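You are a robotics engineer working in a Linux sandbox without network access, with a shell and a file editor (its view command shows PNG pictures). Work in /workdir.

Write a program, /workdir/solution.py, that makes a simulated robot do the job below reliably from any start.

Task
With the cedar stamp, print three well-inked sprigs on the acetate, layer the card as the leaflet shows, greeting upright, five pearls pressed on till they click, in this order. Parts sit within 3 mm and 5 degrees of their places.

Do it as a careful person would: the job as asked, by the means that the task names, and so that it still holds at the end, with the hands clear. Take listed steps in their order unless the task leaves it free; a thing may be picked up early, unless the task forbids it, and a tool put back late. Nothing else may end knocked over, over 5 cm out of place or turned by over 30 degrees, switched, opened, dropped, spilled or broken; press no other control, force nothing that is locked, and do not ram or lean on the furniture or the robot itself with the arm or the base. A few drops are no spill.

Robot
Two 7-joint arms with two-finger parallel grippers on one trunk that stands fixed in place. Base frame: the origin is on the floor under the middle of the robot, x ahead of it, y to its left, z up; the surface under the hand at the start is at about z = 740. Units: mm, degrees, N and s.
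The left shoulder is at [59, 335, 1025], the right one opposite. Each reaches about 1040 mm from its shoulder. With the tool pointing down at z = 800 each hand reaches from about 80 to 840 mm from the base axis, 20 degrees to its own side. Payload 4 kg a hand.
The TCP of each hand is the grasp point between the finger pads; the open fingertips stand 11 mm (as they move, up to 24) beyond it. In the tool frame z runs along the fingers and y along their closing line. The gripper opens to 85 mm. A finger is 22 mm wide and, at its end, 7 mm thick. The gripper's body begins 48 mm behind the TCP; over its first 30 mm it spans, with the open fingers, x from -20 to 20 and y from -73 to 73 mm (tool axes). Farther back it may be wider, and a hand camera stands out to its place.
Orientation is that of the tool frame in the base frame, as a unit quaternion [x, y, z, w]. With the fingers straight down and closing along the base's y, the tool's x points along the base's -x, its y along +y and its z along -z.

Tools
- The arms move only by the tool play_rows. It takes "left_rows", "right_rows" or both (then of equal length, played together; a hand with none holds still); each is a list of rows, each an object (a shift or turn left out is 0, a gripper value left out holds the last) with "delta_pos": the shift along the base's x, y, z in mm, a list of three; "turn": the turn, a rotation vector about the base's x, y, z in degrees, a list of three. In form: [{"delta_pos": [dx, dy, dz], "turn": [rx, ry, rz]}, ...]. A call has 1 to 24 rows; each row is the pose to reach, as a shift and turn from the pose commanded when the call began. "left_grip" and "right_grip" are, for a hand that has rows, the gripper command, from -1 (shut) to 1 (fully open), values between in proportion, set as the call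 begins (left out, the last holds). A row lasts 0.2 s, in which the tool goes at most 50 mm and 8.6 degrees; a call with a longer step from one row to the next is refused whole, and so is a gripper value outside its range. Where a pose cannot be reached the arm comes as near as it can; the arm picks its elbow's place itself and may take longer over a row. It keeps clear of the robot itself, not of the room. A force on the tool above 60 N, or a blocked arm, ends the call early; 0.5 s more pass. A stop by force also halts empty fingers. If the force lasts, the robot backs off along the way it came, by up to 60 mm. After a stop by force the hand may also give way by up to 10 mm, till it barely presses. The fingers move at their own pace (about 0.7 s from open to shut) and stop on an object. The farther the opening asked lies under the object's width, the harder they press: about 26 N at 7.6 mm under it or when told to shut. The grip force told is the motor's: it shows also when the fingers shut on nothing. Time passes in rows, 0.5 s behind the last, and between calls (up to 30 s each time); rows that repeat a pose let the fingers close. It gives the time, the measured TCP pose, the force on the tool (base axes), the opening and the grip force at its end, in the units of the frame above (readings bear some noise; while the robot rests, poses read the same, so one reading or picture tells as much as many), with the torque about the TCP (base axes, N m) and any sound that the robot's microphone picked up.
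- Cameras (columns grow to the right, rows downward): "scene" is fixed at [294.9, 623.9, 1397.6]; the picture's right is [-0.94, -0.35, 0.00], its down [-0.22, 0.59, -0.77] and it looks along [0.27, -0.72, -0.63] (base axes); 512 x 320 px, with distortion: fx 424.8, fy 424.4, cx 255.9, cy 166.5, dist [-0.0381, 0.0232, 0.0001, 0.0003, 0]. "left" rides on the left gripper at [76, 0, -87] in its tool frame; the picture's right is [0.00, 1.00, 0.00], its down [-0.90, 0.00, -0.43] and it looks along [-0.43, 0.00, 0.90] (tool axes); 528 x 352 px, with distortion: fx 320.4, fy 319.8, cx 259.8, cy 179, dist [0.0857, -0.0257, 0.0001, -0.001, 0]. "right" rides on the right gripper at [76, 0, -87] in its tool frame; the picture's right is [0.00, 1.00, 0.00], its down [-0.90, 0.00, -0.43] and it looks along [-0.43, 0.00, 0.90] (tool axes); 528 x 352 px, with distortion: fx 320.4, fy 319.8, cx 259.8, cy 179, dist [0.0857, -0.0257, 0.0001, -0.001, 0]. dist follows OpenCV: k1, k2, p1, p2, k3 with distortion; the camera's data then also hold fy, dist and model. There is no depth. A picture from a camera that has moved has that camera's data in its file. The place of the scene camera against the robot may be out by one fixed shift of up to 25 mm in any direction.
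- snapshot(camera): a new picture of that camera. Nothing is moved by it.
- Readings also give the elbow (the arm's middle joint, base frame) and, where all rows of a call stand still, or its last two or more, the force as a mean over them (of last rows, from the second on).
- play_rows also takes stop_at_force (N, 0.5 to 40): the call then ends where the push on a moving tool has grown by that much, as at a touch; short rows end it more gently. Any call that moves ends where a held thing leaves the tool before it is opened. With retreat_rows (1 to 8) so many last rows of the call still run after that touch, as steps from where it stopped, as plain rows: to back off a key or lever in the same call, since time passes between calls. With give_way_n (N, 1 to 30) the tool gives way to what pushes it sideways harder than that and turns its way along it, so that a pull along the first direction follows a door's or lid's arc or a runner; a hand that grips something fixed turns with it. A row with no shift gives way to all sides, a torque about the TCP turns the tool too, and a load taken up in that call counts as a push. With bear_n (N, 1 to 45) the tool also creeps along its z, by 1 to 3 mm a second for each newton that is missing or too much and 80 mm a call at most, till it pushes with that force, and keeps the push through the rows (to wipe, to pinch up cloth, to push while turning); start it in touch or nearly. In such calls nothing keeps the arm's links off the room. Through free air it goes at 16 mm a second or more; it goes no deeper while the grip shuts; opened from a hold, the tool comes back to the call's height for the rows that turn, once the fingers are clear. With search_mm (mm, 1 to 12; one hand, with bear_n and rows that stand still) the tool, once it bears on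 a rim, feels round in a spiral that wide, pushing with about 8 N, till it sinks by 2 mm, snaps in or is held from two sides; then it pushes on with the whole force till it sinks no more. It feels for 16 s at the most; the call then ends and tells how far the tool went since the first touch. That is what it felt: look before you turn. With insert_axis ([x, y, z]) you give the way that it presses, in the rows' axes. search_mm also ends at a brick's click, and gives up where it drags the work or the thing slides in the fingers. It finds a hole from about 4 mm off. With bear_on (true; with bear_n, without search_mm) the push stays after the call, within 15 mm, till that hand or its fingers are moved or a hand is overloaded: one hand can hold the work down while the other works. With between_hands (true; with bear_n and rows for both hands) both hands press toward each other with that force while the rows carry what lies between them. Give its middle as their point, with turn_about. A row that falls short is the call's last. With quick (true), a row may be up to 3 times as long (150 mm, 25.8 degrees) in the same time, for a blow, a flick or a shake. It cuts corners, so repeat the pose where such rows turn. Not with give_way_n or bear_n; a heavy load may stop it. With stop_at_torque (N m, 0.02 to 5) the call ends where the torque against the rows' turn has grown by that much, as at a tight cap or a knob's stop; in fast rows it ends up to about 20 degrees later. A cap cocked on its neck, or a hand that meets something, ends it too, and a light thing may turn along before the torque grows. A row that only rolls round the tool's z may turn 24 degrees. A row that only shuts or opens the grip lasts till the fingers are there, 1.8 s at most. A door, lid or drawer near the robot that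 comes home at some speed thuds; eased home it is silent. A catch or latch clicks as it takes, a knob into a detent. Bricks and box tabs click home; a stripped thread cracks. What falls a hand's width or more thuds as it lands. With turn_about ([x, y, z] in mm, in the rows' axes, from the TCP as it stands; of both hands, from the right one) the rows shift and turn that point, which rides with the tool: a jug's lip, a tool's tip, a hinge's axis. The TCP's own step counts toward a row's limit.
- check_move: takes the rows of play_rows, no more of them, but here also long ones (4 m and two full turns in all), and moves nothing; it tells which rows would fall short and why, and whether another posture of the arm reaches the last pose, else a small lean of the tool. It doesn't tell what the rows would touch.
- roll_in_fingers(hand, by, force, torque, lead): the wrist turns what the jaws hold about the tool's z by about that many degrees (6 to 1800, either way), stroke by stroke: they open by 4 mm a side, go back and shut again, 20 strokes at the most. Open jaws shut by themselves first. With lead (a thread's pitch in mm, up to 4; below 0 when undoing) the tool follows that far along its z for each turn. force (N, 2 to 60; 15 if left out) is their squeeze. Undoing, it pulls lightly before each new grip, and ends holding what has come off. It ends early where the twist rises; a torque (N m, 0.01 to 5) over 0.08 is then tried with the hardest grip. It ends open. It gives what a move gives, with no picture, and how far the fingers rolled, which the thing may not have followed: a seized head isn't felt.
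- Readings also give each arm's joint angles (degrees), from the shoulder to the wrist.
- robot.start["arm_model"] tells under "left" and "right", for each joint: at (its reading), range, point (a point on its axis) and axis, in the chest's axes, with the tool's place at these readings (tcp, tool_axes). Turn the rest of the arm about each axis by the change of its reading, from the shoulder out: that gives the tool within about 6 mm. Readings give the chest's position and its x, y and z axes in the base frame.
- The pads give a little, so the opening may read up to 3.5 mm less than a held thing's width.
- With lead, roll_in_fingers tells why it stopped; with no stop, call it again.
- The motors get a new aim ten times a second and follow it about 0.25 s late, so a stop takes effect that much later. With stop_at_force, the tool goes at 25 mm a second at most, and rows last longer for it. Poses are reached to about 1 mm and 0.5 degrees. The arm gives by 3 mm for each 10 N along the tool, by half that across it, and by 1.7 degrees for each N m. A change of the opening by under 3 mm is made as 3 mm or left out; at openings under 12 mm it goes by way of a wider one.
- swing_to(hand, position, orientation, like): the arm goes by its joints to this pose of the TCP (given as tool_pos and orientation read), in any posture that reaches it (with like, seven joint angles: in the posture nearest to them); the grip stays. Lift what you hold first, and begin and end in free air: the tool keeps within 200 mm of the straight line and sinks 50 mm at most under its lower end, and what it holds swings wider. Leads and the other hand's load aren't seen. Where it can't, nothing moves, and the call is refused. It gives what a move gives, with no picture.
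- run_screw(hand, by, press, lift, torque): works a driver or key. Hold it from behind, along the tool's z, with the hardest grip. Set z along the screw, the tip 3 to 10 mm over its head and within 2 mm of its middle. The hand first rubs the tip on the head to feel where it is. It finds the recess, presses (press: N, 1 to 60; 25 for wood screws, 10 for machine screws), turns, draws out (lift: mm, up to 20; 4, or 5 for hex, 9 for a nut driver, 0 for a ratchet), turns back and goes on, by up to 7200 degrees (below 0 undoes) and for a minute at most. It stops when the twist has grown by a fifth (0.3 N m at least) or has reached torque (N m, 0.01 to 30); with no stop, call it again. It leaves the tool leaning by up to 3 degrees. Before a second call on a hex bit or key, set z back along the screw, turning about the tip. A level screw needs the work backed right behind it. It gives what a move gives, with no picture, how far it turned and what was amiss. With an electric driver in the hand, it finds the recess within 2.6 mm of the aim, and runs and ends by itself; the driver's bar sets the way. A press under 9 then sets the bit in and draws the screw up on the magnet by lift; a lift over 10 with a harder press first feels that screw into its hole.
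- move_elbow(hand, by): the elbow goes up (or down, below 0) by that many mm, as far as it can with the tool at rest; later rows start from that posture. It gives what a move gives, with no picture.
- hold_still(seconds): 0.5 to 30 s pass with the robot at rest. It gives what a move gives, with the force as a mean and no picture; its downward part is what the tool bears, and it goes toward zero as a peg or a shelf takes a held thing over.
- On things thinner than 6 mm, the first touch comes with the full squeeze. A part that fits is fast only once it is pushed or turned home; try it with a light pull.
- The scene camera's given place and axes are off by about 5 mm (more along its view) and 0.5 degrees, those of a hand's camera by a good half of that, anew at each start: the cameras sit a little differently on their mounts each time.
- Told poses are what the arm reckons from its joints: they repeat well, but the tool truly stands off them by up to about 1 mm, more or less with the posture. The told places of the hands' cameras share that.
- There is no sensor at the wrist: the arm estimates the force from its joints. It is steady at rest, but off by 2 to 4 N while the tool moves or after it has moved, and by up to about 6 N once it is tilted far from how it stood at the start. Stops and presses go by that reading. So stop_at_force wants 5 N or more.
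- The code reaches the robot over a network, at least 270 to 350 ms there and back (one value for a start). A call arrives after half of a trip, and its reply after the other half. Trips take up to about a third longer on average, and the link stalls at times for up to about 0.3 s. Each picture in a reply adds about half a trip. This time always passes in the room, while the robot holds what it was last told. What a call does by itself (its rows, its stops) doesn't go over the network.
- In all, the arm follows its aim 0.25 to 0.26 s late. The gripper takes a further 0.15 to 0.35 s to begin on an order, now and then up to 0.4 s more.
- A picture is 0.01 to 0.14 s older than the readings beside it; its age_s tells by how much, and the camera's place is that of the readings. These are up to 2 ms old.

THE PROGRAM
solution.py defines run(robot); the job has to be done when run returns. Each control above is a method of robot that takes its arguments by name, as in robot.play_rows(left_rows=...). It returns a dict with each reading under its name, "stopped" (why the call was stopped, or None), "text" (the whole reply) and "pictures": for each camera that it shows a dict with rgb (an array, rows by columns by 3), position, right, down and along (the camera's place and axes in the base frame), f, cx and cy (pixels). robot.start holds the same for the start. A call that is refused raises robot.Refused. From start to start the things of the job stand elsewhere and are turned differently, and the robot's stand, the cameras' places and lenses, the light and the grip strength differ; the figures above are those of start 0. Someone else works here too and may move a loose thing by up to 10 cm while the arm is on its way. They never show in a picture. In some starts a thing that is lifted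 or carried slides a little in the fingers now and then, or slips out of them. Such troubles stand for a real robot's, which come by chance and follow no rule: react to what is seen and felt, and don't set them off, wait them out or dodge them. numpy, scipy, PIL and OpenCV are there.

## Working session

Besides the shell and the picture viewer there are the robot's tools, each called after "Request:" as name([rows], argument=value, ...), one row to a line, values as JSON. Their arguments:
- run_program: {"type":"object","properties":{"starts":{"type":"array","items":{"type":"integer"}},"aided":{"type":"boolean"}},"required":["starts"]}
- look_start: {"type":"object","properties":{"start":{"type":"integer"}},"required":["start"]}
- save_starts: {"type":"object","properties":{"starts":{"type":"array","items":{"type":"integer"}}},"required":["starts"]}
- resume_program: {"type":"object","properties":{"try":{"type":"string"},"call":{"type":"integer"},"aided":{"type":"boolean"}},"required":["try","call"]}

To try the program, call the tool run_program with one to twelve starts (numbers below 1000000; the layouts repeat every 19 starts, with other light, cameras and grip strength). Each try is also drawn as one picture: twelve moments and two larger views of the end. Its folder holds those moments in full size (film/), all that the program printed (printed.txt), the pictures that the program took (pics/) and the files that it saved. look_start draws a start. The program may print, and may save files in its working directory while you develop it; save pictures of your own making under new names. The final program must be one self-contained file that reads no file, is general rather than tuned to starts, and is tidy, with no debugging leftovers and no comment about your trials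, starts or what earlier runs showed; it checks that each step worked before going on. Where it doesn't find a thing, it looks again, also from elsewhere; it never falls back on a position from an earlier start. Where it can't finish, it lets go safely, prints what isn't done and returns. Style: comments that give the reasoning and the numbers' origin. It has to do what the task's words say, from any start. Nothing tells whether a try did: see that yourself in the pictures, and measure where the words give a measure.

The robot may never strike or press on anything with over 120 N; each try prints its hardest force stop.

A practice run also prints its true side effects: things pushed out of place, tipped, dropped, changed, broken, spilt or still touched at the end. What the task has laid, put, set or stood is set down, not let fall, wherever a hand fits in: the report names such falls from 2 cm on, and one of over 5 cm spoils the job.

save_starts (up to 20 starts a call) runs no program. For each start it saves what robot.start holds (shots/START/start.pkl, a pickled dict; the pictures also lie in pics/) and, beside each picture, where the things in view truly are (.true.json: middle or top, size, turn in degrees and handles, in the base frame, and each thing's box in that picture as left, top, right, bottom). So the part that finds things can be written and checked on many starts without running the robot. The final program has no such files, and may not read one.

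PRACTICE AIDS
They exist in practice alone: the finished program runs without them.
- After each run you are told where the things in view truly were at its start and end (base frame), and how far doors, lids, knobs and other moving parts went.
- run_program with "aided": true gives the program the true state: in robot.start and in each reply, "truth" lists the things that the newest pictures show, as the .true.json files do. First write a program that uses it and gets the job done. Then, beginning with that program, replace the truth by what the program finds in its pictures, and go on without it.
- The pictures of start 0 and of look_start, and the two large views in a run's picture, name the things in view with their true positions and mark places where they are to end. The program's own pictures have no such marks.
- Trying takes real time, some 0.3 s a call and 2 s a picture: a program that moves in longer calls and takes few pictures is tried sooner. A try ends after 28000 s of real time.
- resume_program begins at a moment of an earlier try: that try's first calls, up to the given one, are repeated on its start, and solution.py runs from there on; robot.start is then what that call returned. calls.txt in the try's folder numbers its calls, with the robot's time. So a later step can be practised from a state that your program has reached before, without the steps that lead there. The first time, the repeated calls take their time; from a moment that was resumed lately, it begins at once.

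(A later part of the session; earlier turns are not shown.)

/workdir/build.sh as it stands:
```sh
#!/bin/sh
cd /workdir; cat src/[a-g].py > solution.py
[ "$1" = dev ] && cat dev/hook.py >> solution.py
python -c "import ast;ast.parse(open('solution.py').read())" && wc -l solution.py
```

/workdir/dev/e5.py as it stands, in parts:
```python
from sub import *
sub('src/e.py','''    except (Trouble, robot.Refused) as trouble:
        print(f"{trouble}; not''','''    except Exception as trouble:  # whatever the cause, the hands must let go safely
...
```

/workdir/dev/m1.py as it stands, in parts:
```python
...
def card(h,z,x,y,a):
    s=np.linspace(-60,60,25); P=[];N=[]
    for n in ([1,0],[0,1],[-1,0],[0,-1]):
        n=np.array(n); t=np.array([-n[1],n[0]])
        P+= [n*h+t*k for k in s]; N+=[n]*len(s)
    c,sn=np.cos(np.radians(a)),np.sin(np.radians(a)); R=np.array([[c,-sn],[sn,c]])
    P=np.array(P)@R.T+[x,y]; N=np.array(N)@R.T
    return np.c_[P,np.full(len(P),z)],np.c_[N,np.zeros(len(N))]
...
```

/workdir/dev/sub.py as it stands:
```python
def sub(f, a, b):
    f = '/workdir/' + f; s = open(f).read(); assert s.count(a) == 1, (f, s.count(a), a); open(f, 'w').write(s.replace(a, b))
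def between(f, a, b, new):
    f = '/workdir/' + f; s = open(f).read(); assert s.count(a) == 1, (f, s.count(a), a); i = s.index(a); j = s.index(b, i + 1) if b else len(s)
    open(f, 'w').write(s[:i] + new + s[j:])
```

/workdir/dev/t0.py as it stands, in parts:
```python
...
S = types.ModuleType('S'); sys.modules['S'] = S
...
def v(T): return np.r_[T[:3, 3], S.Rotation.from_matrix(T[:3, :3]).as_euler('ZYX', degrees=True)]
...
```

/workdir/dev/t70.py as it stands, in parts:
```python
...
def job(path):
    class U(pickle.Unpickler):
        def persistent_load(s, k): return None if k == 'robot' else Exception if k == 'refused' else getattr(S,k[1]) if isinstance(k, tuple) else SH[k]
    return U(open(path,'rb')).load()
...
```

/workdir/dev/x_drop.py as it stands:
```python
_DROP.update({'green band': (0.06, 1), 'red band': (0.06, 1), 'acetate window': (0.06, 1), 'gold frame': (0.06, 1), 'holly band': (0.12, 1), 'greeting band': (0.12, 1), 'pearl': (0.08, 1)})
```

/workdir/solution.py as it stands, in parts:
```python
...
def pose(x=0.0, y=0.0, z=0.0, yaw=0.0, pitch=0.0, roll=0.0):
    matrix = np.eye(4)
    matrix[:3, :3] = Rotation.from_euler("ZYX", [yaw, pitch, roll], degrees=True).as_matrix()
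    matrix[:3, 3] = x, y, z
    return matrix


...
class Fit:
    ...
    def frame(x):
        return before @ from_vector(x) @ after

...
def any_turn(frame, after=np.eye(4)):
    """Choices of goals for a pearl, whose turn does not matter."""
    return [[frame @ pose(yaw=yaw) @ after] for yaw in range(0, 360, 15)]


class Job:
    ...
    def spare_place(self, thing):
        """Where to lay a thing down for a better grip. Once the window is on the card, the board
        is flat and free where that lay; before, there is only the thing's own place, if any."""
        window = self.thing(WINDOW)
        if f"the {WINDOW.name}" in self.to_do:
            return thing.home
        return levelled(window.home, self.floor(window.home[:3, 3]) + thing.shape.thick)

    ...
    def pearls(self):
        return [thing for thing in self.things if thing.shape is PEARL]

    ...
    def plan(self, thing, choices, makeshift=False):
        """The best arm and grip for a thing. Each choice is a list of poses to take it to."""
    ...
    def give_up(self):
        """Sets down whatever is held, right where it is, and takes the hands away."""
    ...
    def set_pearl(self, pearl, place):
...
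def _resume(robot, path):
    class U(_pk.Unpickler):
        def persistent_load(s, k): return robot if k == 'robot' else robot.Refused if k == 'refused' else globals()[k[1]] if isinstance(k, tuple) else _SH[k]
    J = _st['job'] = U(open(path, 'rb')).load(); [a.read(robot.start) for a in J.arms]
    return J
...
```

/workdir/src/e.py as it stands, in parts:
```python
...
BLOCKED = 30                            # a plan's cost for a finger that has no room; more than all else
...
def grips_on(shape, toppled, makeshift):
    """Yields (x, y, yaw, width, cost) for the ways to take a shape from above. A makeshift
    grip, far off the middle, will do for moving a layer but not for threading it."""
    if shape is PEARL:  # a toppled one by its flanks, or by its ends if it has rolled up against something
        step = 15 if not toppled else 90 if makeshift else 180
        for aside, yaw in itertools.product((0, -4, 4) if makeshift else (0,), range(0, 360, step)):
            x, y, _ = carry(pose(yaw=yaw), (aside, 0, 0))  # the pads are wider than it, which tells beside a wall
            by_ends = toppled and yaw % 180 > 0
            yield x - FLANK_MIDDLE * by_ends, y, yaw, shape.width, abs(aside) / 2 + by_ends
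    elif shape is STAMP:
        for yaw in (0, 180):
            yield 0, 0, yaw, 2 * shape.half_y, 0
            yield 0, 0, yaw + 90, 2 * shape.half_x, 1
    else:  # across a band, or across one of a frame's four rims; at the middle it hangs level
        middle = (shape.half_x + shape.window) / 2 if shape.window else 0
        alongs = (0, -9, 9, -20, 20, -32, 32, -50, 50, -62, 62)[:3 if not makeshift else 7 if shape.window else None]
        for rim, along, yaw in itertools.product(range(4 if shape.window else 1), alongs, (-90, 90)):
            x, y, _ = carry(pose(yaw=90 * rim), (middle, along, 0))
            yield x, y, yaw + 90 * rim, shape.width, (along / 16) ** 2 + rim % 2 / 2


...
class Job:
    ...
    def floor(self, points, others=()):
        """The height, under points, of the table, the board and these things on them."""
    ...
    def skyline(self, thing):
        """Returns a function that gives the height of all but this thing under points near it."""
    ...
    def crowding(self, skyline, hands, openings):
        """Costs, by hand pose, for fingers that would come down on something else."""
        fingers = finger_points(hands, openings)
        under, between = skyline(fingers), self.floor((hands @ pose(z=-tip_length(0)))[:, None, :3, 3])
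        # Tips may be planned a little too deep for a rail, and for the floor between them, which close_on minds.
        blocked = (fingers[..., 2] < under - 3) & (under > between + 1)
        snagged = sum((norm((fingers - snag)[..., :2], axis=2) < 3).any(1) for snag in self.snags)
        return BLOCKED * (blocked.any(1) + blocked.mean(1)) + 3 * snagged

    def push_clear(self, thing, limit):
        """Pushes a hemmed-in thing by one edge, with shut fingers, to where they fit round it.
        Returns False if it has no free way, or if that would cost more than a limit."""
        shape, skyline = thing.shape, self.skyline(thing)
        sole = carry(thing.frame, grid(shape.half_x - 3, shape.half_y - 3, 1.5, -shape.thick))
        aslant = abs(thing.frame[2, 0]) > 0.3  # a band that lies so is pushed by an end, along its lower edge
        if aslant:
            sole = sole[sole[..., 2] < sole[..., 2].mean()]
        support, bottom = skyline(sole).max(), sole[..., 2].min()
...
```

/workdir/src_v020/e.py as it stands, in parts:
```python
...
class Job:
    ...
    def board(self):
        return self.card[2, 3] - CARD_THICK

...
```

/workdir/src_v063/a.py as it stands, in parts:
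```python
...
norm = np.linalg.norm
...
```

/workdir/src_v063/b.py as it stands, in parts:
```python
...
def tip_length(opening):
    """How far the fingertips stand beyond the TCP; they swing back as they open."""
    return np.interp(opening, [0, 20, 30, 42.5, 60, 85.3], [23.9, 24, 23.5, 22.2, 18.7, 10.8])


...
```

```bash
cd /workdir; ./build.sh dev; cat >> solution.py <<'E'
def _run(robot):
    J = _resume(robot, '/workdir/runs/065_start89/job0492.pkl')
    p = [t for t in J.pearls() if not t.known][0]
    J.set_pearl(p, pose(-56, -56, 39)); J.give_up()
E
cd dev; cat > t71.py <<'E'
from t70 import *
J=job('/workdir/runs/065_start89/job0492.pkl')
p=[t for t in J.pearls() if not t.known][0]; p.known=True
edge=J.board[1,3]+310; spare=J.spare_place(p); place=S.pose(-56,-56,39)
def show(tag,aims):
    plans=[J.plan(p,c,r>0) for r,c in enumerate(aims)]; k=np.argmin([q.cost+8*r for r,q in enumerate(plans)]); q=plans[k]
    print(tag,k,[round(float(q.cost),1) for q in plans], q.arm and (q.arm.name,v(p.frame@q.grip),q.opening))
for d in (8.2,10,12,15,20,25):
    p.frame=S.pose(706,edge+d,756,-37); show(f'up {d}',[S.any_turn(J.card.frame@place),S.any_turn(spare)])
for yaw in (0,30,60,90,270):
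  for d in (8.2,12):
    p.frame=S.pose(706,edge+d,756,yaw)@S.ON_ITS_SIDE; show(f'top {yaw} {d}',[S.any_turn(spare,S.pose(pitch=-t)) for t in (15,30)]+[S.any_turn(spare,S.ON_ITS_SIDE)])
wall=J.board[0,3]+167
for yaw in (0,30,60,90,120,150,180):
    p.frame=S.pose(wall-8.3-3*(yaw>90),100,762,yaw)@S.ON_ITS_SIDE; show(f'wall {yaw}',[S.any_turn(spare,S.pose(pitch=-t)) for t in (15,30)]+[S.any_turn(spare,S.ON_ITS_SIDE)])
p.frame=S.pose(wall-8.2,100,762,-37); show(f'up wall',[S.any_turn(J.card.frame@place),S.any_turn(spare)])
E
python t71.py
```

```text
1864 solution.py
up 8.2 0 [0.5, 2.6] ('left', array([705.35, 279.03, 766.55, -67.  ,  -4.  ,   0.  ]), np.float64(28.0))
up 10 0 [0.5, 2.6] ('left', array([705.35, 280.83, 766.55, -67.  ,  -4.  ,   0.  ]), np.float64(28.0))
up 12 0 [0.5, 2.6] ('left', array([705.35, 282.83, 766.55, -67.  ,  -4.  ,   0.  ]), np.float64(28.0))
up 15 0 [0.1, 2.3] ('left', array([706.  , 284.29, 765.98, -97.  ,   0.  ,   0.  ]), np.float64(28.0))
up 20 0 [0.1, 2.3] ('left', array([706.  , 289.29, 765.98, 113.  ,   0.  ,   0.  ]), np.float64(28.0))
up 25 0 [0.1, 2.3] ('left', array([706.  , 294.29, 765.98, 173.  ,   0.  ,   0.  ]), np.float64(28.0))
top 0 8.2 2 [inf, inf, 2.0] ('left', array([703.  , 280.83, 765.5 ,  90.  ,   8.  ,   0.  ]), np.float64(28.0))
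top 0 12 2 [inf, inf, 1.0] ('left', array([703.  , 281.29, 764.48,  90.  ,   0.  ,   0.  ]), np.float64(28.0))
top 30 8.2 2 [35.2, 33.3, 4.6] ('left', array([700.1 , 281.71, 766.03, 120.  ,  16.  ,  -0.  ]), np.float64(21.0))
top 30 12 2 [35.2, 33.4, 3.6] ('left', array([700.1 , 285.51, 766.03, 120.  ,  16.  ,  -0.  ]), np.float64(28.0))
top 60 8.2 2 [35.2, 33.2, 3.1] ('left', array([ 709.3 ,  283.21,  766.03, -120.  ,  -16.  ,    0.  ]), np.float64(28.0))
top 60 12 2 [35.2, 32.7, 1.0] ('left', array([ 707.67,  284.18,  765.5 , -120.  ,   -8.  ,    0.  ]), np.float64(28.0))
top 90 8.2 1 [35.2, 3.0, 1.0] ('left', array([706.  , 278.15, 765.5 ,  90.  ,  -8.  ,   0.  ]), np.float64(28.0))
top 90 12 0 [3.7, 1.0, 0.0] ('left', array([706.  , 273.09, 766.11,  90.  , -20.  ,   0.  ]), np.float64(28.0))
top 270 8.2 0 [3.7, 1.0, 1.0] ('left', array([706.  , 285.69, 766.11, -90.  , -20.  ,   0.  ]), np.float64(28.0))
top 270 12 0 [3.7, 1.0, 0.0] ('left', array([706.  , 289.49, 766.11, -90.  , -20.  ,   0.  ]), np.float64(28.0))
wall 0 1 [37.2, 4.8, 4.0] ('left', array([769.67, 100.  , 771.83,   0.  , -12.  ,   0.  ]), np.float64(28.0))
wall 30 0 [38.3, 37.5, 37.5] ('left', array([771.56,  95.9 , 772.11,  30.  , -20.  ,   0.  ]), np.float64(28.0))
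wall 60 2 [inf, inf, 37.0] ('left', array([772.84,  99.89, 771.83, 150.  ,  12.  ,   0.  ]), np.float64(28.0))
wall 90 2 [inf, inf, 5.0] ('left', array([769.67,  97.  , 771.83, 180.  ,  12.  ,   0.  ]), np.float64(28.0))
wall 120 2 [inf, inf, 38.2] ('left', array([ 772.84,   94.91,  771.83, -150.  ,   12.  ,    0.  ]), np.float64(28.0))
wall 150 2 [inf, inf, 35.4] ('left', array([771.34, 102.49, 771.83, 150.  ,  12.  ,   0.  ]), np.float64(28.0))
wall 180 2 [inf, inf, 2.0] ('left', array([770.67, 100.  , 771.83, 180.  ,  12.  ,   0.  ]), np.float64(28.0))
up wall 0 [35.0, 37.2] ('left', array([773.81, 100.61, 773.33, 173.  ,  12.  ,   0.  ]), np.float64(28.0))
```

Request:
resume_program(try="065_start89", call=492, aided=true)

```text
start 89: the program ran to its end; ended at 965 s after 23 calls; force stops 0; side effects: none; picture: runs/066_start89/film.png
truly, at the start (base frame, mm): cedar stamp middle [670.0, 215.0, 758.0], turned -90.0 degrees; framed acetate window middle [540.0, 160.0, 750.0], turned -90.0 degrees; red ribbon band middle [660.0, -240.0, 757.0], turned -90.0 degrees; green spacer band middle [738.0, -240.0, 757.0], turned -90.0 degrees; gold card frame middle [540.0, -240.0, 757.0], turned -90.0 degrees; cream greeting band middle [495.0, -40.0, 757.0], turned -90.0 degrees; white holly band middle [742.0, -40.0, 761.0], turned -90.0 degrees; large red pearl middle [740.0, 90.0, 754.0], turned -90.0 degrees; large red pearl middle [675.0, 90.0, 754.0], turned -90.0 degrees; large red pearl middle [740.0, 148.0, 754.0], turned -90.0 degrees; large red pearl middle [675.0, 148.0, 754.0], turned -90.0 degrees; large red pearl middle [703.0, 302.0, 748.0], turned 35.0 degrees; music paper card back middle [620.0, -40.0, 764.0],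 turned -90.0 degrees; card project board middle [620.0, -40.0, 755.0], turned -90.0 degrees; green ink pad middle [565.0, 340.0, 748.0], turned -90.0 degrees; card leaflet middle [918.0, -32.0, 873.0], turned -92.0 degrees
truly, at the end (base frame, mm): cedar stamp middle [670.0, 214.0, 758.0], turned -90.0 degrees; framed acetate window middle [620.0, -41.0, 760.0], turned -89.0 degrees; red ribbon band middle [575.0, -40.0, 753.0], turned -89.0 degrees; green spacer band middle [674.0, -40.0, 753.0], turned -89.0 degrees; gold card frame middle [620.0, -40.0, 767.0], turned -90.0 degrees; cream greeting band middle [565.0, -41.0, 771.0], turned -90.0 degrees; white holly band middle [678.0, -40.0, 775.0], turned -90.0 degrees; large red pearl middle [677.0, -96.0, 782.0], turned -177.0 degrees; large red pearl middle [740.0, 148.0, 754.0], turned -90.0 degrees; large red pearl middle [565.0, -97.0, 782.0], turned -26.0 degrees; red napkin middle [564.0, -495.0, 757.0], its own corners [[629.0, -398.0, 745.0], [587.0, -464.0, 740.0], [487.0, -590.0, 741.0], [609.0, -483.0, 778.0]], 28% lying open; green ink pad middle [563.0, 340.0, 748.0], turned -91.0 degrees; folded cream t-shirt middle [773.0, -493.0, 771.0], turned -89.0 degrees; folded cream t-shirt middle [766.0, -488.0, 750.0], turned -91.0 degrees
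```

```bash
cd /workdir/dev; python - <<'E'
from sub import *
between('src/e.py','''        under, between = skyline(fingers)''','''    def push_clear''','''        under, between = skyline(fingers), self.floor((hands @ pose(z=-tip_length(0)))[:, None, :3, 3])
        sunk = (under - fingers[..., 2]) * (under > between + 1)  # close_on keeps them off the floor between them
        blocked = sunk > 3  # up to that, a tip may stand on a rail and still get a grip
        snagged = sum((norm((fingers - snag)[..., :2], axis=2) < 3).any(1) for snag in self.snags)
        return BLOCKED * (blocked.any(1) + blocked.mean(1)) + sunk.max(1).clip(0, 3) + 3 * snagged

''')
sub('src/e.py','itertools.product((0, -4, 4) if makeshift else (0,), range(0, 360, step))','itertools.product((0, -4, 4, -6, 6) if makeshift else (0,), range(0, 360, step))')
E
time python t71.py
```

```text
up 8.2 0 [2.6, 4.2] ('left', array([705.31, 282.43, 767.33, -82.  , -12.  ,   0.  ]), np.float64(28.0))
up 10 0 [2.0, 3.7] ('left', array([705.54, 282.59, 767.  , -82.  ,  -8.  ,   0.  ]), np.float64(28.0))
up 12 0 [2.0, 3.7] ('left', array([705.54, 284.59, 767.  , -82.  ,  -8.  ,   0.  ]), np.float64(28.0))
up 15 0 [0.1, 2.3] ('left', array([706.  , 284.29, 765.98, -97.  ,   0.  ,   0.  ]), np.float64(28.0))
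up 20 0 [0.1, 2.3] ('left', array([706.  , 289.29, 765.98, 113.  ,   0.  ,   0.  ]), np.float64(28.0))
up 25 0 [0.1, 2.3] ('left', array([706.  , 294.29, 765.98, 173.  ,   0.  ,   0.  ]), np.float64(28.0))
top 0 8.2 2 [inf, inf, 3.0] ('left', array([703.  , 281.49, 764.48, -90.  ,   0.  ,   0.  ]), np.float64(28.0))
top 0 12 2 [inf, inf, 1.0] ('left', array([703.  , 281.29, 764.48,  90.  ,   0.  ,   0.  ]), np.float64(28.0))
top 30 8.2 2 [38.2, 36.3, 7.4] ('left', array([700.1 , 281.71, 766.03, 120.  ,  16.  ,  -0.  ]), np.float64(21.0))
top 30 12 2 [38.2, 36.4, 6.1] ('left', array([700.1 , 285.51, 766.03, 120.  ,  16.  ,  -0.  ]), np.float64(21.0))
top 60 8.2 2 [38.2, 36.2, 5.5] ('left', array([ 709.3 ,  283.21,  766.03, -120.  ,  -16.  ,    0.  ]), np.float64(28.0))
top 60 12 2 [38.2, 35.7, 3.8] ('left', array([ 708.49,  285.61,  765.83, -120.  ,  -12.  ,    0.  ]), np.float64(28.0))
top 90 8.2 1 [38.2, 3.0, 2.0] ('left', array([706.  , 278.15, 765.5 ,  90.  ,  -8.  ,   0.  ]), np.float64(28.0))
top 90 12 0 [3.7, 1.0, 0.0] ('left', array([706.  , 273.09, 766.11,  90.  , -20.  ,   0.  ]), np.float64(28.0))
top 270 8.2 0 [3.7, 2.6, 2.0] ('left', array([706.  , 285.69, 766.11, -90.  , -20.  ,   0.  ]), np.float64(28.0))
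top 270 12 0 [3.7, 1.0, 0.0] ('left', array([706.  , 289.49, 766.11, -90.  , -20.  ,   0.  ]), np.float64(28.0))
wall 0 1 [40.2, 4.8, 4.0] ('left', array([769.67, 100.  , 771.83,   0.  , -12.  ,   0.  ]), np.float64(28.0))
wall 30 0 [41.3, 40.5, 40.5] ('left', array([771.56,  95.9 , 772.11,  30.  , -20.  ,   0.  ]), np.float64(28.0))
wall 60 2 [inf, inf, 40.0] ('left', array([772.84,  99.89, 771.83, 150.  ,  12.  ,   0.  ]), np.float64(28.0))
wall 90 2 [inf, inf, 5.0] ('left', array([769.67,  97.  , 771.83, 180.  ,  12.  ,   0.  ]), np.float64(28.0))
wall 120 2 [inf, inf, 41.2] ('left', array([ 772.84,   94.91,  771.83, -150.  ,   12.  ,    0.  ]), np.float64(28.0))
wall 150 2 [inf, inf, 38.4] ('left', array([771.34, 102.49, 771.83, 150.  ,  12.  ,   0.  ]), np.float64(28.0))
wall 180 2 [inf, inf, 2.0] ('left', array([770.67, 100.  , 771.83, 180.  ,  12.  ,   0.  ]), np.float64(28.0))
up wall 1 [38.0, 7.4] ('left', array([767.88,  98.47, 773.33,   8.  , -12.  ,  -0.  ]), np.float64(28.0))
real	0m7.378s
user	0m6.937s
sys	0m0.533s
```

```bash
cd /workdir; cp -r src src_v067; ./build.sh dev; cat dev/x_drop.py >> solution.py
```

```text
1864 solution.py
```

Request:
run_program(starts=[96,97,98,99,140,141,142,143,144,145], aided=true)

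```text
start 96: the program ran to its end; ended at 964 s after 523 calls; force stops 0; side effects: none; picture: runs/067_start96/film.png
truly, at the start (base frame, mm): cedar stamp middle [670.0, 165.0, 758.0], turned -90.0 degrees; framed acetate window middle [540.0, 110.0, 750.0], turned -90.0 degrees; red ribbon band middle [660.0, -290.0, 757.0], turned -90.0 degrees; green spacer band middle [738.0, -290.0, 757.0], turned -90.0 degrees; gold card frame middle [540.0, -290.0, 757.0], turned -90.0 degrees; cream greeting band middle [495.0, -90.0, 757.0], turned -90.0 degrees; white holly band middle [742.0, -90.0, 761.0], turned -90.0 degrees; large red pearl middle [740.0, 40.0, 754.0], turned -90.0 degrees; large red pearl middle [675.0, 40.0, 754.0], turned -90.0 degrees; large red pearl middle [740.0, 98.0, 754.0], turned -90.0 degrees; large red pearl middle [675.0, 98.0, 754.0], turned -90.0 degrees; large red pearl middle [699.0, 294.0, 748.0], turned -145.0 degrees; green ink pad middle [565.0, 290.0, 748.0], turned -90.0 degrees; music paper card back middle [620.0, -90.0, 764.0], turned -90.0 degrees; card project board middle [620.0, -90.0, 755.0], turned -90.0 degrees
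truly, at the end (base frame, mm): cedar stamp middle [671.0, 165.0, 758.0], turned -90.0 degrees; framed acetate window middle [622.0, -92.0, 760.0], turned -90.0 degrees; red ribbon band middle [574.0, -91.0, 753.0], turned -90.0 degrees; green spacer band middle [674.0, -91.0, 753.0], turned -90.0 degrees; gold card frame middle [621.0, -92.0, 767.0], turned -90.0 degrees; cream greeting band middle [565.0, -92.0, 771.0], turned -90.0 degrees; white holly band middle [678.0, -92.0, 775.0], turned -90.0 degrees; large red pearl middle [565.0, -35.0, 782.0], turned 134.0 degrees; large red pearl middle [677.0, -147.0, 782.0], turned 15.0 degrees; large red pearl middle [565.0, -147.0, 782.0], turned -31.0 degrees; large red pearl middle [678.0, -92.0, 781.0], turned 20.0 degrees; large red pearl middle [677.0, -35.0, 782.0], turned -63.0 degrees; music paper card back middle [621.0, -91.0, 764.0], turned -90.0 degrees; card project board middle [620.0, -90.0, 755.0], turned -90.0 degrees; card leaflet middle [914.0, -98.0, 873.0], turned -92.0 degrees; green ink pad middle [562.0, 293.0, 748.0], turned -91.0 degrees
done: the sprigs
done: the green band
done: the red band
done: the acetate window
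done: the gold frame
the holly band slipped out of the fingers
done: the holly band
done: the greeting band
the pearl slipped out of the fingers
the pearl slipped out of the fingers
the pearl slipped out of the fingers
the pearl slipped out of the fingers
done: the pearls

start 97: the program ran to its end; ended at 1148 s after 601 calls; force stops 0; side effects: none; picture: runs/067_start97/film.png
truly, at the start (base frame, mm): cedar stamp middle [670.0, 315.0, 758.0], turned -90.0 degrees; framed acetate window middle [540.0, 260.0, 750.0], turned -90.0 degrees; red ribbon band middle [660.0, -140.0, 757.0], turned -90.0 degrees; green spacer band middle [738.0, -140.0, 757.0], turned -90.0 degrees; gold card frame middle [540.0, -140.0, 757.0], turned -90.0 degrees; cream greeting band middle [495.0, 60.0, 757.0], turned -90.0 degrees; white holly band middle [717.0, 84.0, 757.0], turned -86.0 degrees; large red pearl middle [740.0, 190.0, 754.0], turned -90.0 degrees; large red pearl middle [675.0, 190.0, 754.0], turned -90.0 degrees; large red pearl middle [740.0, 248.0, 754.0], turned -90.0 degrees; large red pearl middle [675.0, 248.0, 754.0], turned -90.0 degrees; large red pearl middle [740.0, 306.0, 754.0], turned -90.0 degrees; green ink pad middle [565.0, 440.0, 748.0], turned -90.0 degrees; music paper card back middle [620.0, 60.0, 764.0], turned -90.0 degrees; card project board middle [620.0, 60.0, 755.0], turned -90.0 degrees; red napkin middle [564.0, -395.0, 757.0], its own corners [[630.0, -298.0, 745.0], [587.0, -364.0, 740.0], [487.0, -490.0, 741.0], [609.0, -383.0, 778.0]], 28% lying open
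truly, at the end (base frame, mm): cedar stamp middle [671.0, 314.0, 758.0], turned -90.0 degrees; framed acetate window middle [621.0, 58.0, 760.0], turned -90.0 degrees; red ribbon band middle [575.0, 58.0, 753.0], turned -90.0 degrees; green spacer band middle [674.0, 58.0, 753.0], turned -90.0 degrees; gold card frame middle [621.0, 58.0, 767.0], turned -90.0 degrees; cream greeting band middle [566.0, 58.0, 771.0], turned -90.0 degrees; white holly band middle [677.0, 58.0, 775.0], turned -90.0 degrees; large red pearl middle [565.0, 115.0, 782.0], turned 16.0 degrees; large red pearl middle [677.0, 3.0, 782.0], turned -75.0 degrees; large red pearl middle [565.0, 3.0, 782.0], turned 0.0 degrees; large red pearl middle [677.0, 58.0, 781.0], turned -12.0 degrees; large red pearl middle [677.0, 115.0, 782.0], turned 119.0 degrees; music paper card back middle [621.0, 59.0, 764.0], turned -90.0 degrees; card project board middle [620.0, 60.0, 755.0], turned -90.0 degrees; green ink pad middle [562.0, 440.0, 748.0], turned -91.0 degrees; card leaflet middle [914.0, 92.0, 873.0], turned -89.0 degrees
done: the sprigs
the green band slipped out of the fingers
done: the green band
the red band slipped out of the fingers
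done: the red band
the acetate window slipped out of the fingers
done: the acetate window
done: the gold frame
the holly band slipped out of the fingers
done: the holly band
done: the greeting band
the pearl slipped out of the fingers
the pearl slipped out of the fingers
the pearl slipped out of the fingers
the pearl slipped out of the fingers
done: the pearls

start 98: the program ran to its end; ended at 1296 s after 733 calls; force stops 0; side effects: none; picture: runs/067_start98/film.png
truly, at the start (base frame, mm): cedar stamp middle [670.0, 315.0, 758.0], turned -90.0 degrees; framed acetate window middle [540.0, 260.0, 750.0], turned -90.0 degrees; red ribbon band middle [660.0, -140.0, 757.0], turned -90.0 degrees; green spacer band middle [738.0, -140.0, 757.0], turned -90.0 degrees; gold card frame middle [540.0, -140.0, 757.0], turned -90.0 degrees; cream greeting band middle [495.0, 60.0, 757.0], turned -90.0 degrees; white holly band middle [742.0, 60.0, 761.0], turned -90.0 degrees; large red pearl middle [740.0, 190.0, 754.0], turned -90.0 degrees; large red pearl middle [675.0, 190.0, 754.0], turned -90.0 degrees; large red pearl middle [740.0, 248.0, 754.0], turned -90.0 degrees; large red pearl middle [675.0, 248.0, 754.0], turned -90.0 degrees; large red pearl middle [740.0, 306.0, 754.0], turned -90.0 degrees; music paper card back middle [620.0, 60.0, 764.0], turned -90.0 degrees; card project board middle [620.0, 60.0, 755.0], turned -90.0 degrees; green ink pad middle [565.0, 440.0, 748.0], turned -90.0 degrees; red napkin middle [564.0, -395.0, 757.0], its own corners [[630.0, -297.0, 745.0], [587.0, -364.0, 740.0], [488.0, -490.0, 741.0], [609.0, -383.0, 778.0]], 28% lying open
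truly, at the end (base frame, mm): cedar stamp middle [670.0, 315.0, 758.0], turned -90.0 degrees; framed acetate window middle [621.0, 58.0, 760.0], turned -90.0 degrees; red ribbon band middle [575.0, 59.0, 753.0], turned -90.0 degrees; green spacer band middle [674.0, 58.0, 753.0], turned -90.0 degrees; gold card frame middle [622.0, 58.0, 767.0], turned -90.0 degrees; cream greeting band middle [566.0, 59.0, 771.0], turned -90.0 degrees; white holly band middle [678.0, 59.0, 775.0], turned -90.0 degrees; large red pearl middle [565.0, 115.0, 782.0], turned 15.0 degrees; large red pearl middle [677.0, 3.0, 782.0], turned -90.0 degrees; large red pearl middle [565.0, 3.0, 782.0], turned 174.0 degrees; large red pearl middle [678.0, 59.0, 781.0], turned 107.0 degrees; large red pearl middle [677.0, 115.0, 782.0], turned 90.0 degrees; music paper card back middle [621.0, 59.0, 764.0], turned -90.0 degrees; card project board middle [620.0, 60.0, 755.0], turned -90.0 degrees; green ink pad middle [557.0, 440.0, 748.0], turned -91.0 degrees; card leaflet middle [915.0, 90.0, 873.0], turned -90.0 degrees
done: the sprigs
done: the green band
done: the red band
the acetate window slipped out of the fingers
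done: the acetate window
done: the gold frame
the holly band slipped out of the fingers
done: the holly band
the greeting band slipped out of the fingers
done: the greeting band
the pearl slipped out of the fingers
the pearl slipped out of the fingers
the pearl slipped out of the fingers
the pearl slipped out of the fingers
done: the pearls

start 99: the program ran to its end; ended at 999 s after 558 calls; force stops 0; side effects: none; picture: runs/067_start99/film.png
truly, at the start (base frame, mm): cedar stamp middle [670.0, 165.0, 758.0], turned -90.0 degrees; framed acetate window middle [540.0, 110.0, 750.0], turned -90.0 degrees; red ribbon band middle [660.0, -290.0, 757.0], turned -90.0 degrees; green spacer band middle [738.0, -290.0, 757.0], turned -90.0 degrees; gold card frame middle [540.0, -290.0, 757.0], turned -90.0 degrees; cream greeting band middle [495.0, -90.0, 757.0], turned -90.0 degrees; white holly band middle [753.0, -55.0, 761.0], turned 86.0 degrees; large red pearl middle [740.0, 40.0, 754.0], turned -90.0 degrees; large red pearl middle [675.0, 40.0, 754.0], turned -90.0 degrees; large red pearl middle [740.0, 98.0, 754.0], turned -90.0 degrees; large red pearl middle [675.0, 98.0, 754.0], turned -90.0 degrees; large red pearl middle [679.0, 285.0, 748.0], turned -27.0 degrees; green ink pad middle [565.0, 290.0, 748.0], turned -90.0 degrees; music paper card back middle [620.0, -90.0, 764.0], turned -90.0 degrees; card project board middle [620.0, -90.0, 755.0], turned -90.0 degrees
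truly, at the end (base frame, mm): cedar stamp middle [671.0, 165.0, 758.0], turned -90.0 degrees; framed acetate window middle [622.0, -90.0, 760.0], turned -90.0 degrees; red ribbon band middle [575.0, -89.0, 753.0], turned -90.0 degrees; green spacer band middle [674.0, -90.0, 753.0], turned -90.0 degrees; gold card frame middle [621.0, -90.0, 767.0], turned -90.0 degrees; cream greeting band middle [566.0, -90.0, 771.0], turned -90.0 degrees; white holly band middle [677.0, -90.0, 775.0], turned 90.0 degrees; large red pearl middle [565.0, -34.0, 782.0], turned -106.0 degrees; large red pearl middle [677.0, -146.0, 782.0], turned 22.0 degrees; large red pearl middle [565.0, -146.0, 782.0], turned -60.0 degrees; large red pearl middle [677.0, -90.0, 781.0], turned 0.0 degrees; large red pearl middle [677.0, -34.0, 782.0], turned -88.0 degrees; music paper card back middle [621.0, -90.0, 764.0], turned -90.0 degrees; card project board middle [620.0, -90.0, 755.0], turned -90.0 degrees; card leaflet middle [908.0, -90.0, 873.0], turned -90.0 degrees; green ink pad middle [564.0, 294.0, 748.0], turned -91.0 degrees
done: the sprigs
the green band slipped out of the fingers
done: the green band
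the red band slipped out of the fingers
done: the red band
done: the acetate window
the gold frame slipped out of the fingers
done: the gold frame
done: the holly band
the greeting band slipped out of the fingers
done: the greeting band
the pearl slipped out of the fingers
the pearl slipped out of the fingers
the pearl slipped out of the fingers
done: the pearls

start 140: the program ran to its end; ended at 1124 s after 624 calls; force stops 0; side effects: none; picture: runs/067_start140/film.png
truly, at the start (base frame, mm): cedar stamp middle [670.0, 165.0, 758.0], turned -90.0 degrees; framed acetate window middle [540.0, 110.0, 750.0], turned -90.0 degrees; red ribbon band middle [660.0, -290.0, 757.0], turned -90.0 degrees; green spacer band middle [738.0, -290.0, 757.0], turned -90.0 degrees; gold card frame middle [540.0, -290.0, 757.0], turned -90.0 degrees; cream greeting band middle [495.0, -90.0, 757.0], turned -90.0 degrees; white holly band middle [742.0, -90.0, 761.0], turned -90.0 degrees; large red pearl middle [740.0, 40.0, 754.0], turned -90.0 degrees; large red pearl middle [675.0, 40.0, 754.0], turned -90.0 degrees; large red pearl middle [740.0, 98.0, 754.0], turned -90.0 degrees; large red pearl middle [675.0, 98.0, 754.0], turned -90.0 degrees; large red pearl middle [740.0, 156.0, 754.0], turned -90.0 degrees; green ink pad middle [565.0, 290.0, 748.0], turned -90.0 degrees; music paper card back middle [620.0, -90.0, 764.0], turned -90.0 degrees; card project board middle [620.0, -90.0, 755.0], turned -90.0 degrees
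truly, at the end (base frame, mm): cedar stamp middle [670.0, 165.0, 758.0], turned -90.0 degrees; framed acetate window middle [622.0, -89.0, 760.0], turned -90.0 degrees; red ribbon band middle [575.0, -89.0, 753.0], turned -90.0 degrees; green spacer band middle [673.0, -89.0, 753.0], turned -90.0 degrees; gold card frame middle [620.0, -89.0, 767.0], turned -90.0 degrees; cream greeting band middle [566.0, -90.0, 771.0], turned -90.0 degrees; white holly band middle [678.0, -89.0, 775.0], turned -90.0 degrees; large red pearl middle [565.0, -33.0, 782.0], turned -108.0 degrees; large red pearl middle [677.0, -146.0, 782.0], turned -15.0 degrees; large red pearl middle [565.0, -145.0, 782.0], turned -32.0 degrees; large red pearl middle [678.0, -89.0, 781.0], turned 1.0 degrees; large red pearl middle [677.0, -34.0, 782.0], turned -103.0 degrees; music paper card back middle [621.0, -90.0, 764.0], turned -90.0 degrees; card project board middle [620.0, -90.0, 755.0], turned -90.0 degrees; green ink pad middle [564.0, 291.0, 748.0], turned -90.0 degrees; card leaflet middle [921.0, -15.0, 873.0], turned -91.0 degrees
done: the sprigs
the green band slipped out of the fingers
done: the green band
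done: the red band
done: the acetate window
done: the gold frame
done: the holly band
the greeting band slipped out of the fingers
the greeting band slipped out of the fingers
done: the greeting band
the pearl slipped out of the fingers
the pearl slipped out of the fingers
the pearl slipped out of the fingers
the pearl slipped out of the fingers
done: the pearls

start 141: the program ran to its end; ended at 1220 s after 651 calls; force stops 0; side effects: none; picture: runs/067_start141/film.png
truly, at the start (base frame, mm): cedar stamp middle [670.0, 265.0, 758.0], turned -90.0 degrees; framed acetate window middle [540.0, 210.0, 750.0], turned -90.0 degrees; red ribbon band middle [660.0, -190.0, 757.0], turned -90.0 degrees; green spacer band middle [738.0, -190.0, 757.0], turned -90.0 degrees; gold card frame middle [540.0, -190.0, 757.0], turned -90.0 degrees; cream greeting band middle [495.0, 10.0, 757.0], turned -90.0 degrees; white holly band middle [742.0, 10.0, 761.0], turned -90.0 degrees; large red pearl middle [740.0, 140.0, 754.0], turned -90.0 degrees; large red pearl middle [675.0, 140.0, 754.0], turned -90.0 degrees; large red pearl middle [740.0, 198.0, 754.0], turned -90.0 degrees; large red pearl middle [675.0, 198.0, 754.0], turned -90.0 degrees; large red pearl middle [693.0, 395.0, 748.0], turned 14.0 degrees; green ink pad middle [565.0, 390.0, 748.0], turned -90.0 degrees; music paper card back middle [620.0, 10.0, 764.0], turned -90.0 degrees; card project board middle [620.0, 10.0, 755.0], turned -90.0 degrees
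truly, at the end (base frame, mm): cedar stamp middle [671.0, 265.0, 758.0], turned -90.0 degrees; framed acetate window middle [622.0, 8.0, 760.0], turned -90.0 degrees; red ribbon band middle [575.0, 9.0, 753.0], turned -90.0 degrees; green spacer band middle [674.0, 9.0, 753.0], turned -90.0 degrees; gold card frame middle [621.0, 8.0, 767.0], turned -90.0 degrees; cream greeting band middle [566.0, 8.0, 771.0], turned -90.0 degrees; white holly band middle [678.0, 8.0, 775.0], turned -90.0 degrees; large red pearl middle [565.0, 65.0, 782.0], turned -119.0 degrees; large red pearl middle [677.0, -47.0, 782.0], turned 131.0 degrees; large red pearl middle [565.0, -47.0, 782.0], turned -60.0 degrees; large red pearl middle [678.0, 8.0, 781.0], turned 75.0 degrees; large red pearl middle [677.0, 65.0, 782.0], turned 98.0 degrees; music paper card back middle [621.0, 9.0, 764.0], turned -90.0 degrees; card project board middle [620.0, 10.0, 755.0], turned -90.0 degrees; green ink pad middle [560.0, 391.0, 748.0], turned -91.0 degrees; card leaflet middle [912.0, -37.0, 873.0], turned -90.0 degrees
done: the sprigs
done: the green band
done: the red band
done: the acetate window
the gold frame slipped out of the fingers
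done: the gold frame
done: the holly band
the greeting band slipped out of the fingers
done: the greeting band
the pearl slipped out of the fingers
the pearl slipped out of the fingers
the pearl could not be gripped
the pearl slipped out of the fingers
the pearl slipped out of the fingers
the pearl could not be gripped
done: the pearls

start 142: the program ran to its end; ended at 1679 s after 842 calls; force stops 0; side effects: none; picture: runs/067_start142/film.png
truly, at the start (base frame, mm): cedar stamp middle [670.0, 165.0, 758.0], turned -90.0 degrees; framed acetate window middle [540.0, 110.0, 750.0], turned -90.0 degrees; red ribbon band middle [660.0, -290.0, 757.0], turned -90.0 degrees; green spacer band middle [738.0, -290.0, 757.0], turned -90.0 degrees; gold card frame middle [540.0, -290.0, 757.0], turned -90.0 degrees; cream greeting band middle [495.0, -90.0, 757.0], turned -90.0 degrees; white holly band middle [742.0, -90.0, 761.0], turned -90.0 degrees; large red pearl middle [740.0, 40.0, 754.0], turned -90.0 degrees; large red pearl middle [675.0, 40.0, 754.0], turned -90.0 degrees; large red pearl middle [665.0, 290.0, 748.0], turned 66.0 degrees; large red pearl middle [675.0, 98.0, 754.0], turned -90.0 degrees; large red pearl middle [740.0, 156.0, 754.0], turned -90.0 degrees; green ink pad middle [565.0, 290.0, 748.0], turned -90.0 degrees; music paper card back middle [620.0, -90.0, 764.0], turned -90.0 degrees; card project board middle [620.0, -90.0, 755.0], turned -90.0 degrees
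truly, at the end (base frame, mm): cedar stamp middle [672.0, 167.0, 758.0], turned -89.0 degrees; framed acetate window middle [622.0, -89.0, 760.0], turned -90.0 degrees; red ribbon band middle [574.0, -89.0, 753.0], turned -90.0 degrees; green spacer band middle [674.0, -89.0, 753.0], turned -90.0 degrees; gold card frame middle [621.0, -89.0, 767.0], turned -90.0 degrees; cream greeting band middle [565.0, -90.0, 771.0], turned -90.0 degrees; white holly band middle [678.0, -89.0, 775.0], turned -90.0 degrees; large red pearl middle [566.0, -34.0, 782.0], turned -106.0 degrees; large red pearl middle [677.0, -146.0, 782.0], turned -16.0 degrees; large red pearl middle [678.0, -34.0, 782.0], turned 137.0 degrees; large red pearl middle [678.0, -89.0, 781.0], turned 167.0 degrees; large red pearl middle [565.0, -146.0, 782.0], turned -75.0 degrees; music paper card back middle [621.0, -90.0, 764.0], turned -90.0 degrees; card project board middle [620.0, -91.0, 755.0], turned -90.0 degrees; green ink pad middle [564.0, 290.0, 748.0], turned -90.0 degrees; card leaflet middle [916.0, -109.0, 873.0], turned -90.0 degrees
the stamp slipped out of the fingers
done: the sprigs
done: the green band
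the red band slipped out of the fingers
done: the red band
the acetate window slipped out of the fingers
done: the acetate window
the gold frame slipped out of the fingers
done: the gold frame
the holly band slipped out of the fingers
done: the holly band
done: the greeting band
the pearl slipped out of the fingers
the pearl could not be gripped
the pearl slipped out of the fingers
the pearl slipped out of the fingers
done: the pearls

start 143: the program ran to its end; ended at 1145 s after 596 calls; force stops 0; side effects: none; picture: runs/067_start143/film.png
truly, at the start (base frame, mm): cedar stamp middle [670.0, 215.0, 758.0], turned -90.0 degrees; framed acetate window middle [540.0, 160.0, 750.0], turned -90.0 degrees; red ribbon band middle [660.0, -240.0, 757.0], turned -90.0 degrees; green spacer band middle [738.0, -240.0, 757.0], turned -90.0 degrees; gold card frame middle [540.0, -240.0, 757.0], turned -90.0 degrees; cream greeting band middle [495.0, -40.0, 757.0], turned -90.0 degrees; white holly band middle [742.0, -40.0, 761.0], turned -90.0 degrees; large red pearl middle [740.0, 90.0, 754.0], turned -90.0 degrees; large red pearl middle [675.0, 90.0, 754.0], turned -90.0 degrees; large red pearl middle [740.0, 148.0, 754.0], turned -90.0 degrees; large red pearl middle [675.0, 148.0, 754.0], turned -90.0 degrees; large red pearl middle [740.0, 206.0, 754.0], turned -90.0 degrees; green ink pad middle [565.0, 340.0, 748.0], turned -90.0 degrees; music paper card back middle [620.0, -40.0, 764.0], turned -90.0 degrees; card project board middle [620.0, -40.0, 755.0], turned -90.0 degrees
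truly, at the end (base frame, mm): cedar stamp middle [670.0, 214.0, 758.0], turned -90.0 degrees; framed acetate window middle [621.0, -41.0, 760.0], turned -90.0 degrees; red ribbon band middle [575.0, -41.0, 753.0], turned -90.0 degrees; green spacer band middle [674.0, -41.0, 753.0], turned -90.0 degrees; gold card frame middle [621.0, -41.0, 767.0], turned -90.0 degrees; cream greeting band middle [566.0, -41.0, 771.0], turned -90.0 degrees; white holly band middle [678.0, -42.0, 775.0], turned -90.0 degrees; large red pearl middle [566.0, 15.0, 782.0], turned 127.0 degrees; large red pearl middle [677.0, -97.0, 782.0], turned 0.0 degrees; large red pearl middle [565.0, -97.0, 782.0], turned -26.0 degrees; large red pearl middle [678.0, -42.0, 781.0], turned 24.0 degrees; large red pearl middle [678.0, 15.0, 782.0], turned -75.0 degrees; music paper card back middle [621.0, -41.0, 764.0], turned -90.0 degrees; card project board middle [620.0, -40.0, 755.0], turned -90.0 degrees; green ink pad middle [563.0, 339.0, 748.0], turned -91.0 degrees; card leaflet middle [925.0, -135.0, 873.0], turned -88.0 degrees
done: the sprigs
the green band slipped out of the fingers
done: the green band
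done: the red band
the acetate window slipped out of the fingers
done: the acetate window
done: the gold frame
the holly band slipped out of the fingers
done: the holly band
the greeting band slipped out of the fingers
done: the greeting band
the pearl slipped out of the fingers
the pearl slipped out of the fingers
the pearl slipped out of the fingers
the pearl slipped out of the fingers
done: the pearls

start 144: the program ran to its end; ended at 1088 s after 599 calls; force stops 0; side effects: none; picture: runs/067_start144/film.png
truly, at the start (base frame, mm): cedar stamp middle [670.0, 265.0, 758.0], turned -90.0 degrees; framed acetate window middle [540.0, 210.0, 750.0], turned -90.0 degrees; red ribbon band middle [660.0, -190.0, 757.0], turned -90.0 degrees; green spacer band middle [738.0, -190.0, 757.0], turned -90.0 degrees; gold card frame middle [540.0, -190.0, 757.0], turned -90.0 degrees; cream greeting band middle [495.0, 10.0, 757.0], turned -90.0 degrees; white holly band middle [742.0, 10.0, 761.0], turned -90.0 degrees; large red pearl middle [740.0, 140.0, 754.0], turned -90.0 degrees; large red pearl middle [675.0, 140.0, 754.0], turned -90.0 degrees; large red pearl middle [740.0, 198.0, 754.0], turned -90.0 degrees; large red pearl middle [675.0, 198.0, 754.0], turned -90.0 degrees; large red pearl middle [740.0, 256.0, 754.0], turned -90.0 degrees; music paper card back middle [620.0, 10.0, 764.0], turned -90.0 degrees; card project board middle [620.0, 10.0, 755.0], turned -90.0 degrees; green ink pad middle [565.0, 390.0, 748.0], turned -90.0 degrees; red napkin middle [564.0, -445.0, 757.0], its own corners [[629.0, -348.0, 745.0], [587.0, -414.0, 740.0], [487.0, -540.0, 741.0], [609.0, -433.0, 778.0]], 28% lying open
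truly, at the end (base frame, mm): cedar stamp middle [670.0, 265.0, 758.0], turned -90.0 degrees; framed acetate window middle [622.0, 9.0, 760.0], turned -90.0 degrees; red ribbon band middle [575.0, 9.0, 753.0], turned -90.0 degrees; green spacer band middle [673.0, 8.0, 753.0], turned -90.0 degrees; gold card frame middle [621.0, 8.0, 767.0], turned -90.0 degrees; cream greeting band middle [565.0, 8.0, 771.0], turned -90.0 degrees; white holly band middle [678.0, 9.0, 775.0], turned -90.0 degrees; large red pearl middle [565.0, 65.0, 782.0], turned -122.0 degrees; large red pearl middle [677.0, -47.0, 782.0], turned 151.0 degrees; large red pearl middle [565.0, -47.0, 782.0], turned 105.0 degrees; large red pearl middle [678.0, 9.0, 781.0], turned 76.0 degrees; large red pearl middle [677.0, 65.0, 782.0], turned 115.0 degrees; music paper card back middle [621.0, 9.0, 764.0], turned -90.0 degrees; card project board middle [620.0, 10.0, 755.0], turned -90.0 degrees; green ink pad middle [564.0, 392.0, 748.0], turned -91.0 degrees; card leaflet middle [914.0, 71.0, 873.0], turned -89.0 degrees
done: the sprigs
done: the green band
the red band slipped out of the fingers
done: the red band
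the acetate window slipped out of the fingers
done: the acetate window
the gold frame slipped out of the fingers
done: the gold frame
the holly band slipped out of the fingers
done: the holly band
the greeting band slipped out of the fingers
done: the greeting band
the pearl slipped out of the fingers
the pearl slipped out of the fingers
the pearl slipped out of the fingers
the pearl slipped out of the fingers
done: the pearls

start 145: the program ran to its end; ended at 1003 s after 533 calls; force stops 0; side effects: none; picture: runs/067_start145/film.png
truly, at the start (base frame, mm): cedar stamp middle [670.0, 265.0, 758.0], turned -90.0 degrees; framed acetate window middle [540.0, 210.0, 750.0], turned -90.0 degrees; red ribbon band middle [660.0, -190.0, 757.0], turned -90.0 degrees; green spacer band middle [738.0, -190.0, 757.0], turned -90.0 degrees; gold card frame middle [540.0, -190.0, 757.0], turned -90.0 degrees; cream greeting band middle [495.0, 10.0, 757.0], turned -90.0 degrees; white holly band middle [690.0, -90.0, 752.0], turned -1.0 degrees; large red pearl middle [740.0, 140.0, 754.0], turned -90.0 degrees; large red pearl middle [675.0, 140.0, 754.0], turned -90.0 degrees; large red pearl middle [740.0, 198.0, 754.0], turned -90.0 degrees; large red pearl middle [806.0, 351.0, 748.0], turned 162.0 degrees; large red pearl middle [740.0, 256.0, 754.0], turned -90.0 degrees; green ink pad middle [565.0, 390.0, 748.0], turned -90.0 degrees; music paper card back middle [620.0, 10.0, 764.0], turned -90.0 degrees; card project board middle [620.0, 10.0, 755.0], turned -90.0 degrees
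truly, at the end (base frame, mm): cedar stamp middle [671.0, 264.0, 758.0], turned -90.0 degrees; framed acetate window middle [621.0, 9.0, 760.0], turned -90.0 degrees; red ribbon band middle [575.0, 9.0, 753.0], turned -90.0 degrees; green spacer band middle [674.0, 9.0, 753.0], turned -90.0 degrees; gold card frame middle [622.0, 9.0, 767.0], turned -90.0 degrees; cream greeting band middle [566.0, 9.0, 771.0], turned -90.0 degrees; white holly band middle [677.0, 9.0, 775.0], turned -90.0 degrees; large red pearl middle [565.0, -47.0, 782.0], turned -25.0 degrees; large red pearl middle [677.0, -47.0, 782.0], turned 61.0 degrees; large red pearl middle [677.0, 65.0, 782.0], turned -75.0 degrees; large red pearl middle [565.0, 65.0, 782.0], turned 136.0 degrees; large red pearl middle [677.0, 9.0, 781.0], turned -120.0 degrees; music paper card back middle [621.0, 9.0, 764.0], turned -90.0 degrees; card project board middle [620.0, 10.0, 755.0], turned -90.0 degrees; green ink pad middle [562.0, 389.0, 748.0], turned -91.0 degrees; card leaflet middle [921.0, -48.0, 873.0], turned -93.0 degrees
done: the sprigs
the green band slipped out of the fingers
done: the green band
done: the red band
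done: the acetate window
the gold frame slipped out of the fingers
done: the gold frame
the holly band slipped out of the fingers
done: the holly band
done: the greeting band
the pearl slipped out of the fingers
the pearl slipped out of the fingers
the pearl slipped out of the fingers
done: the pearls
```

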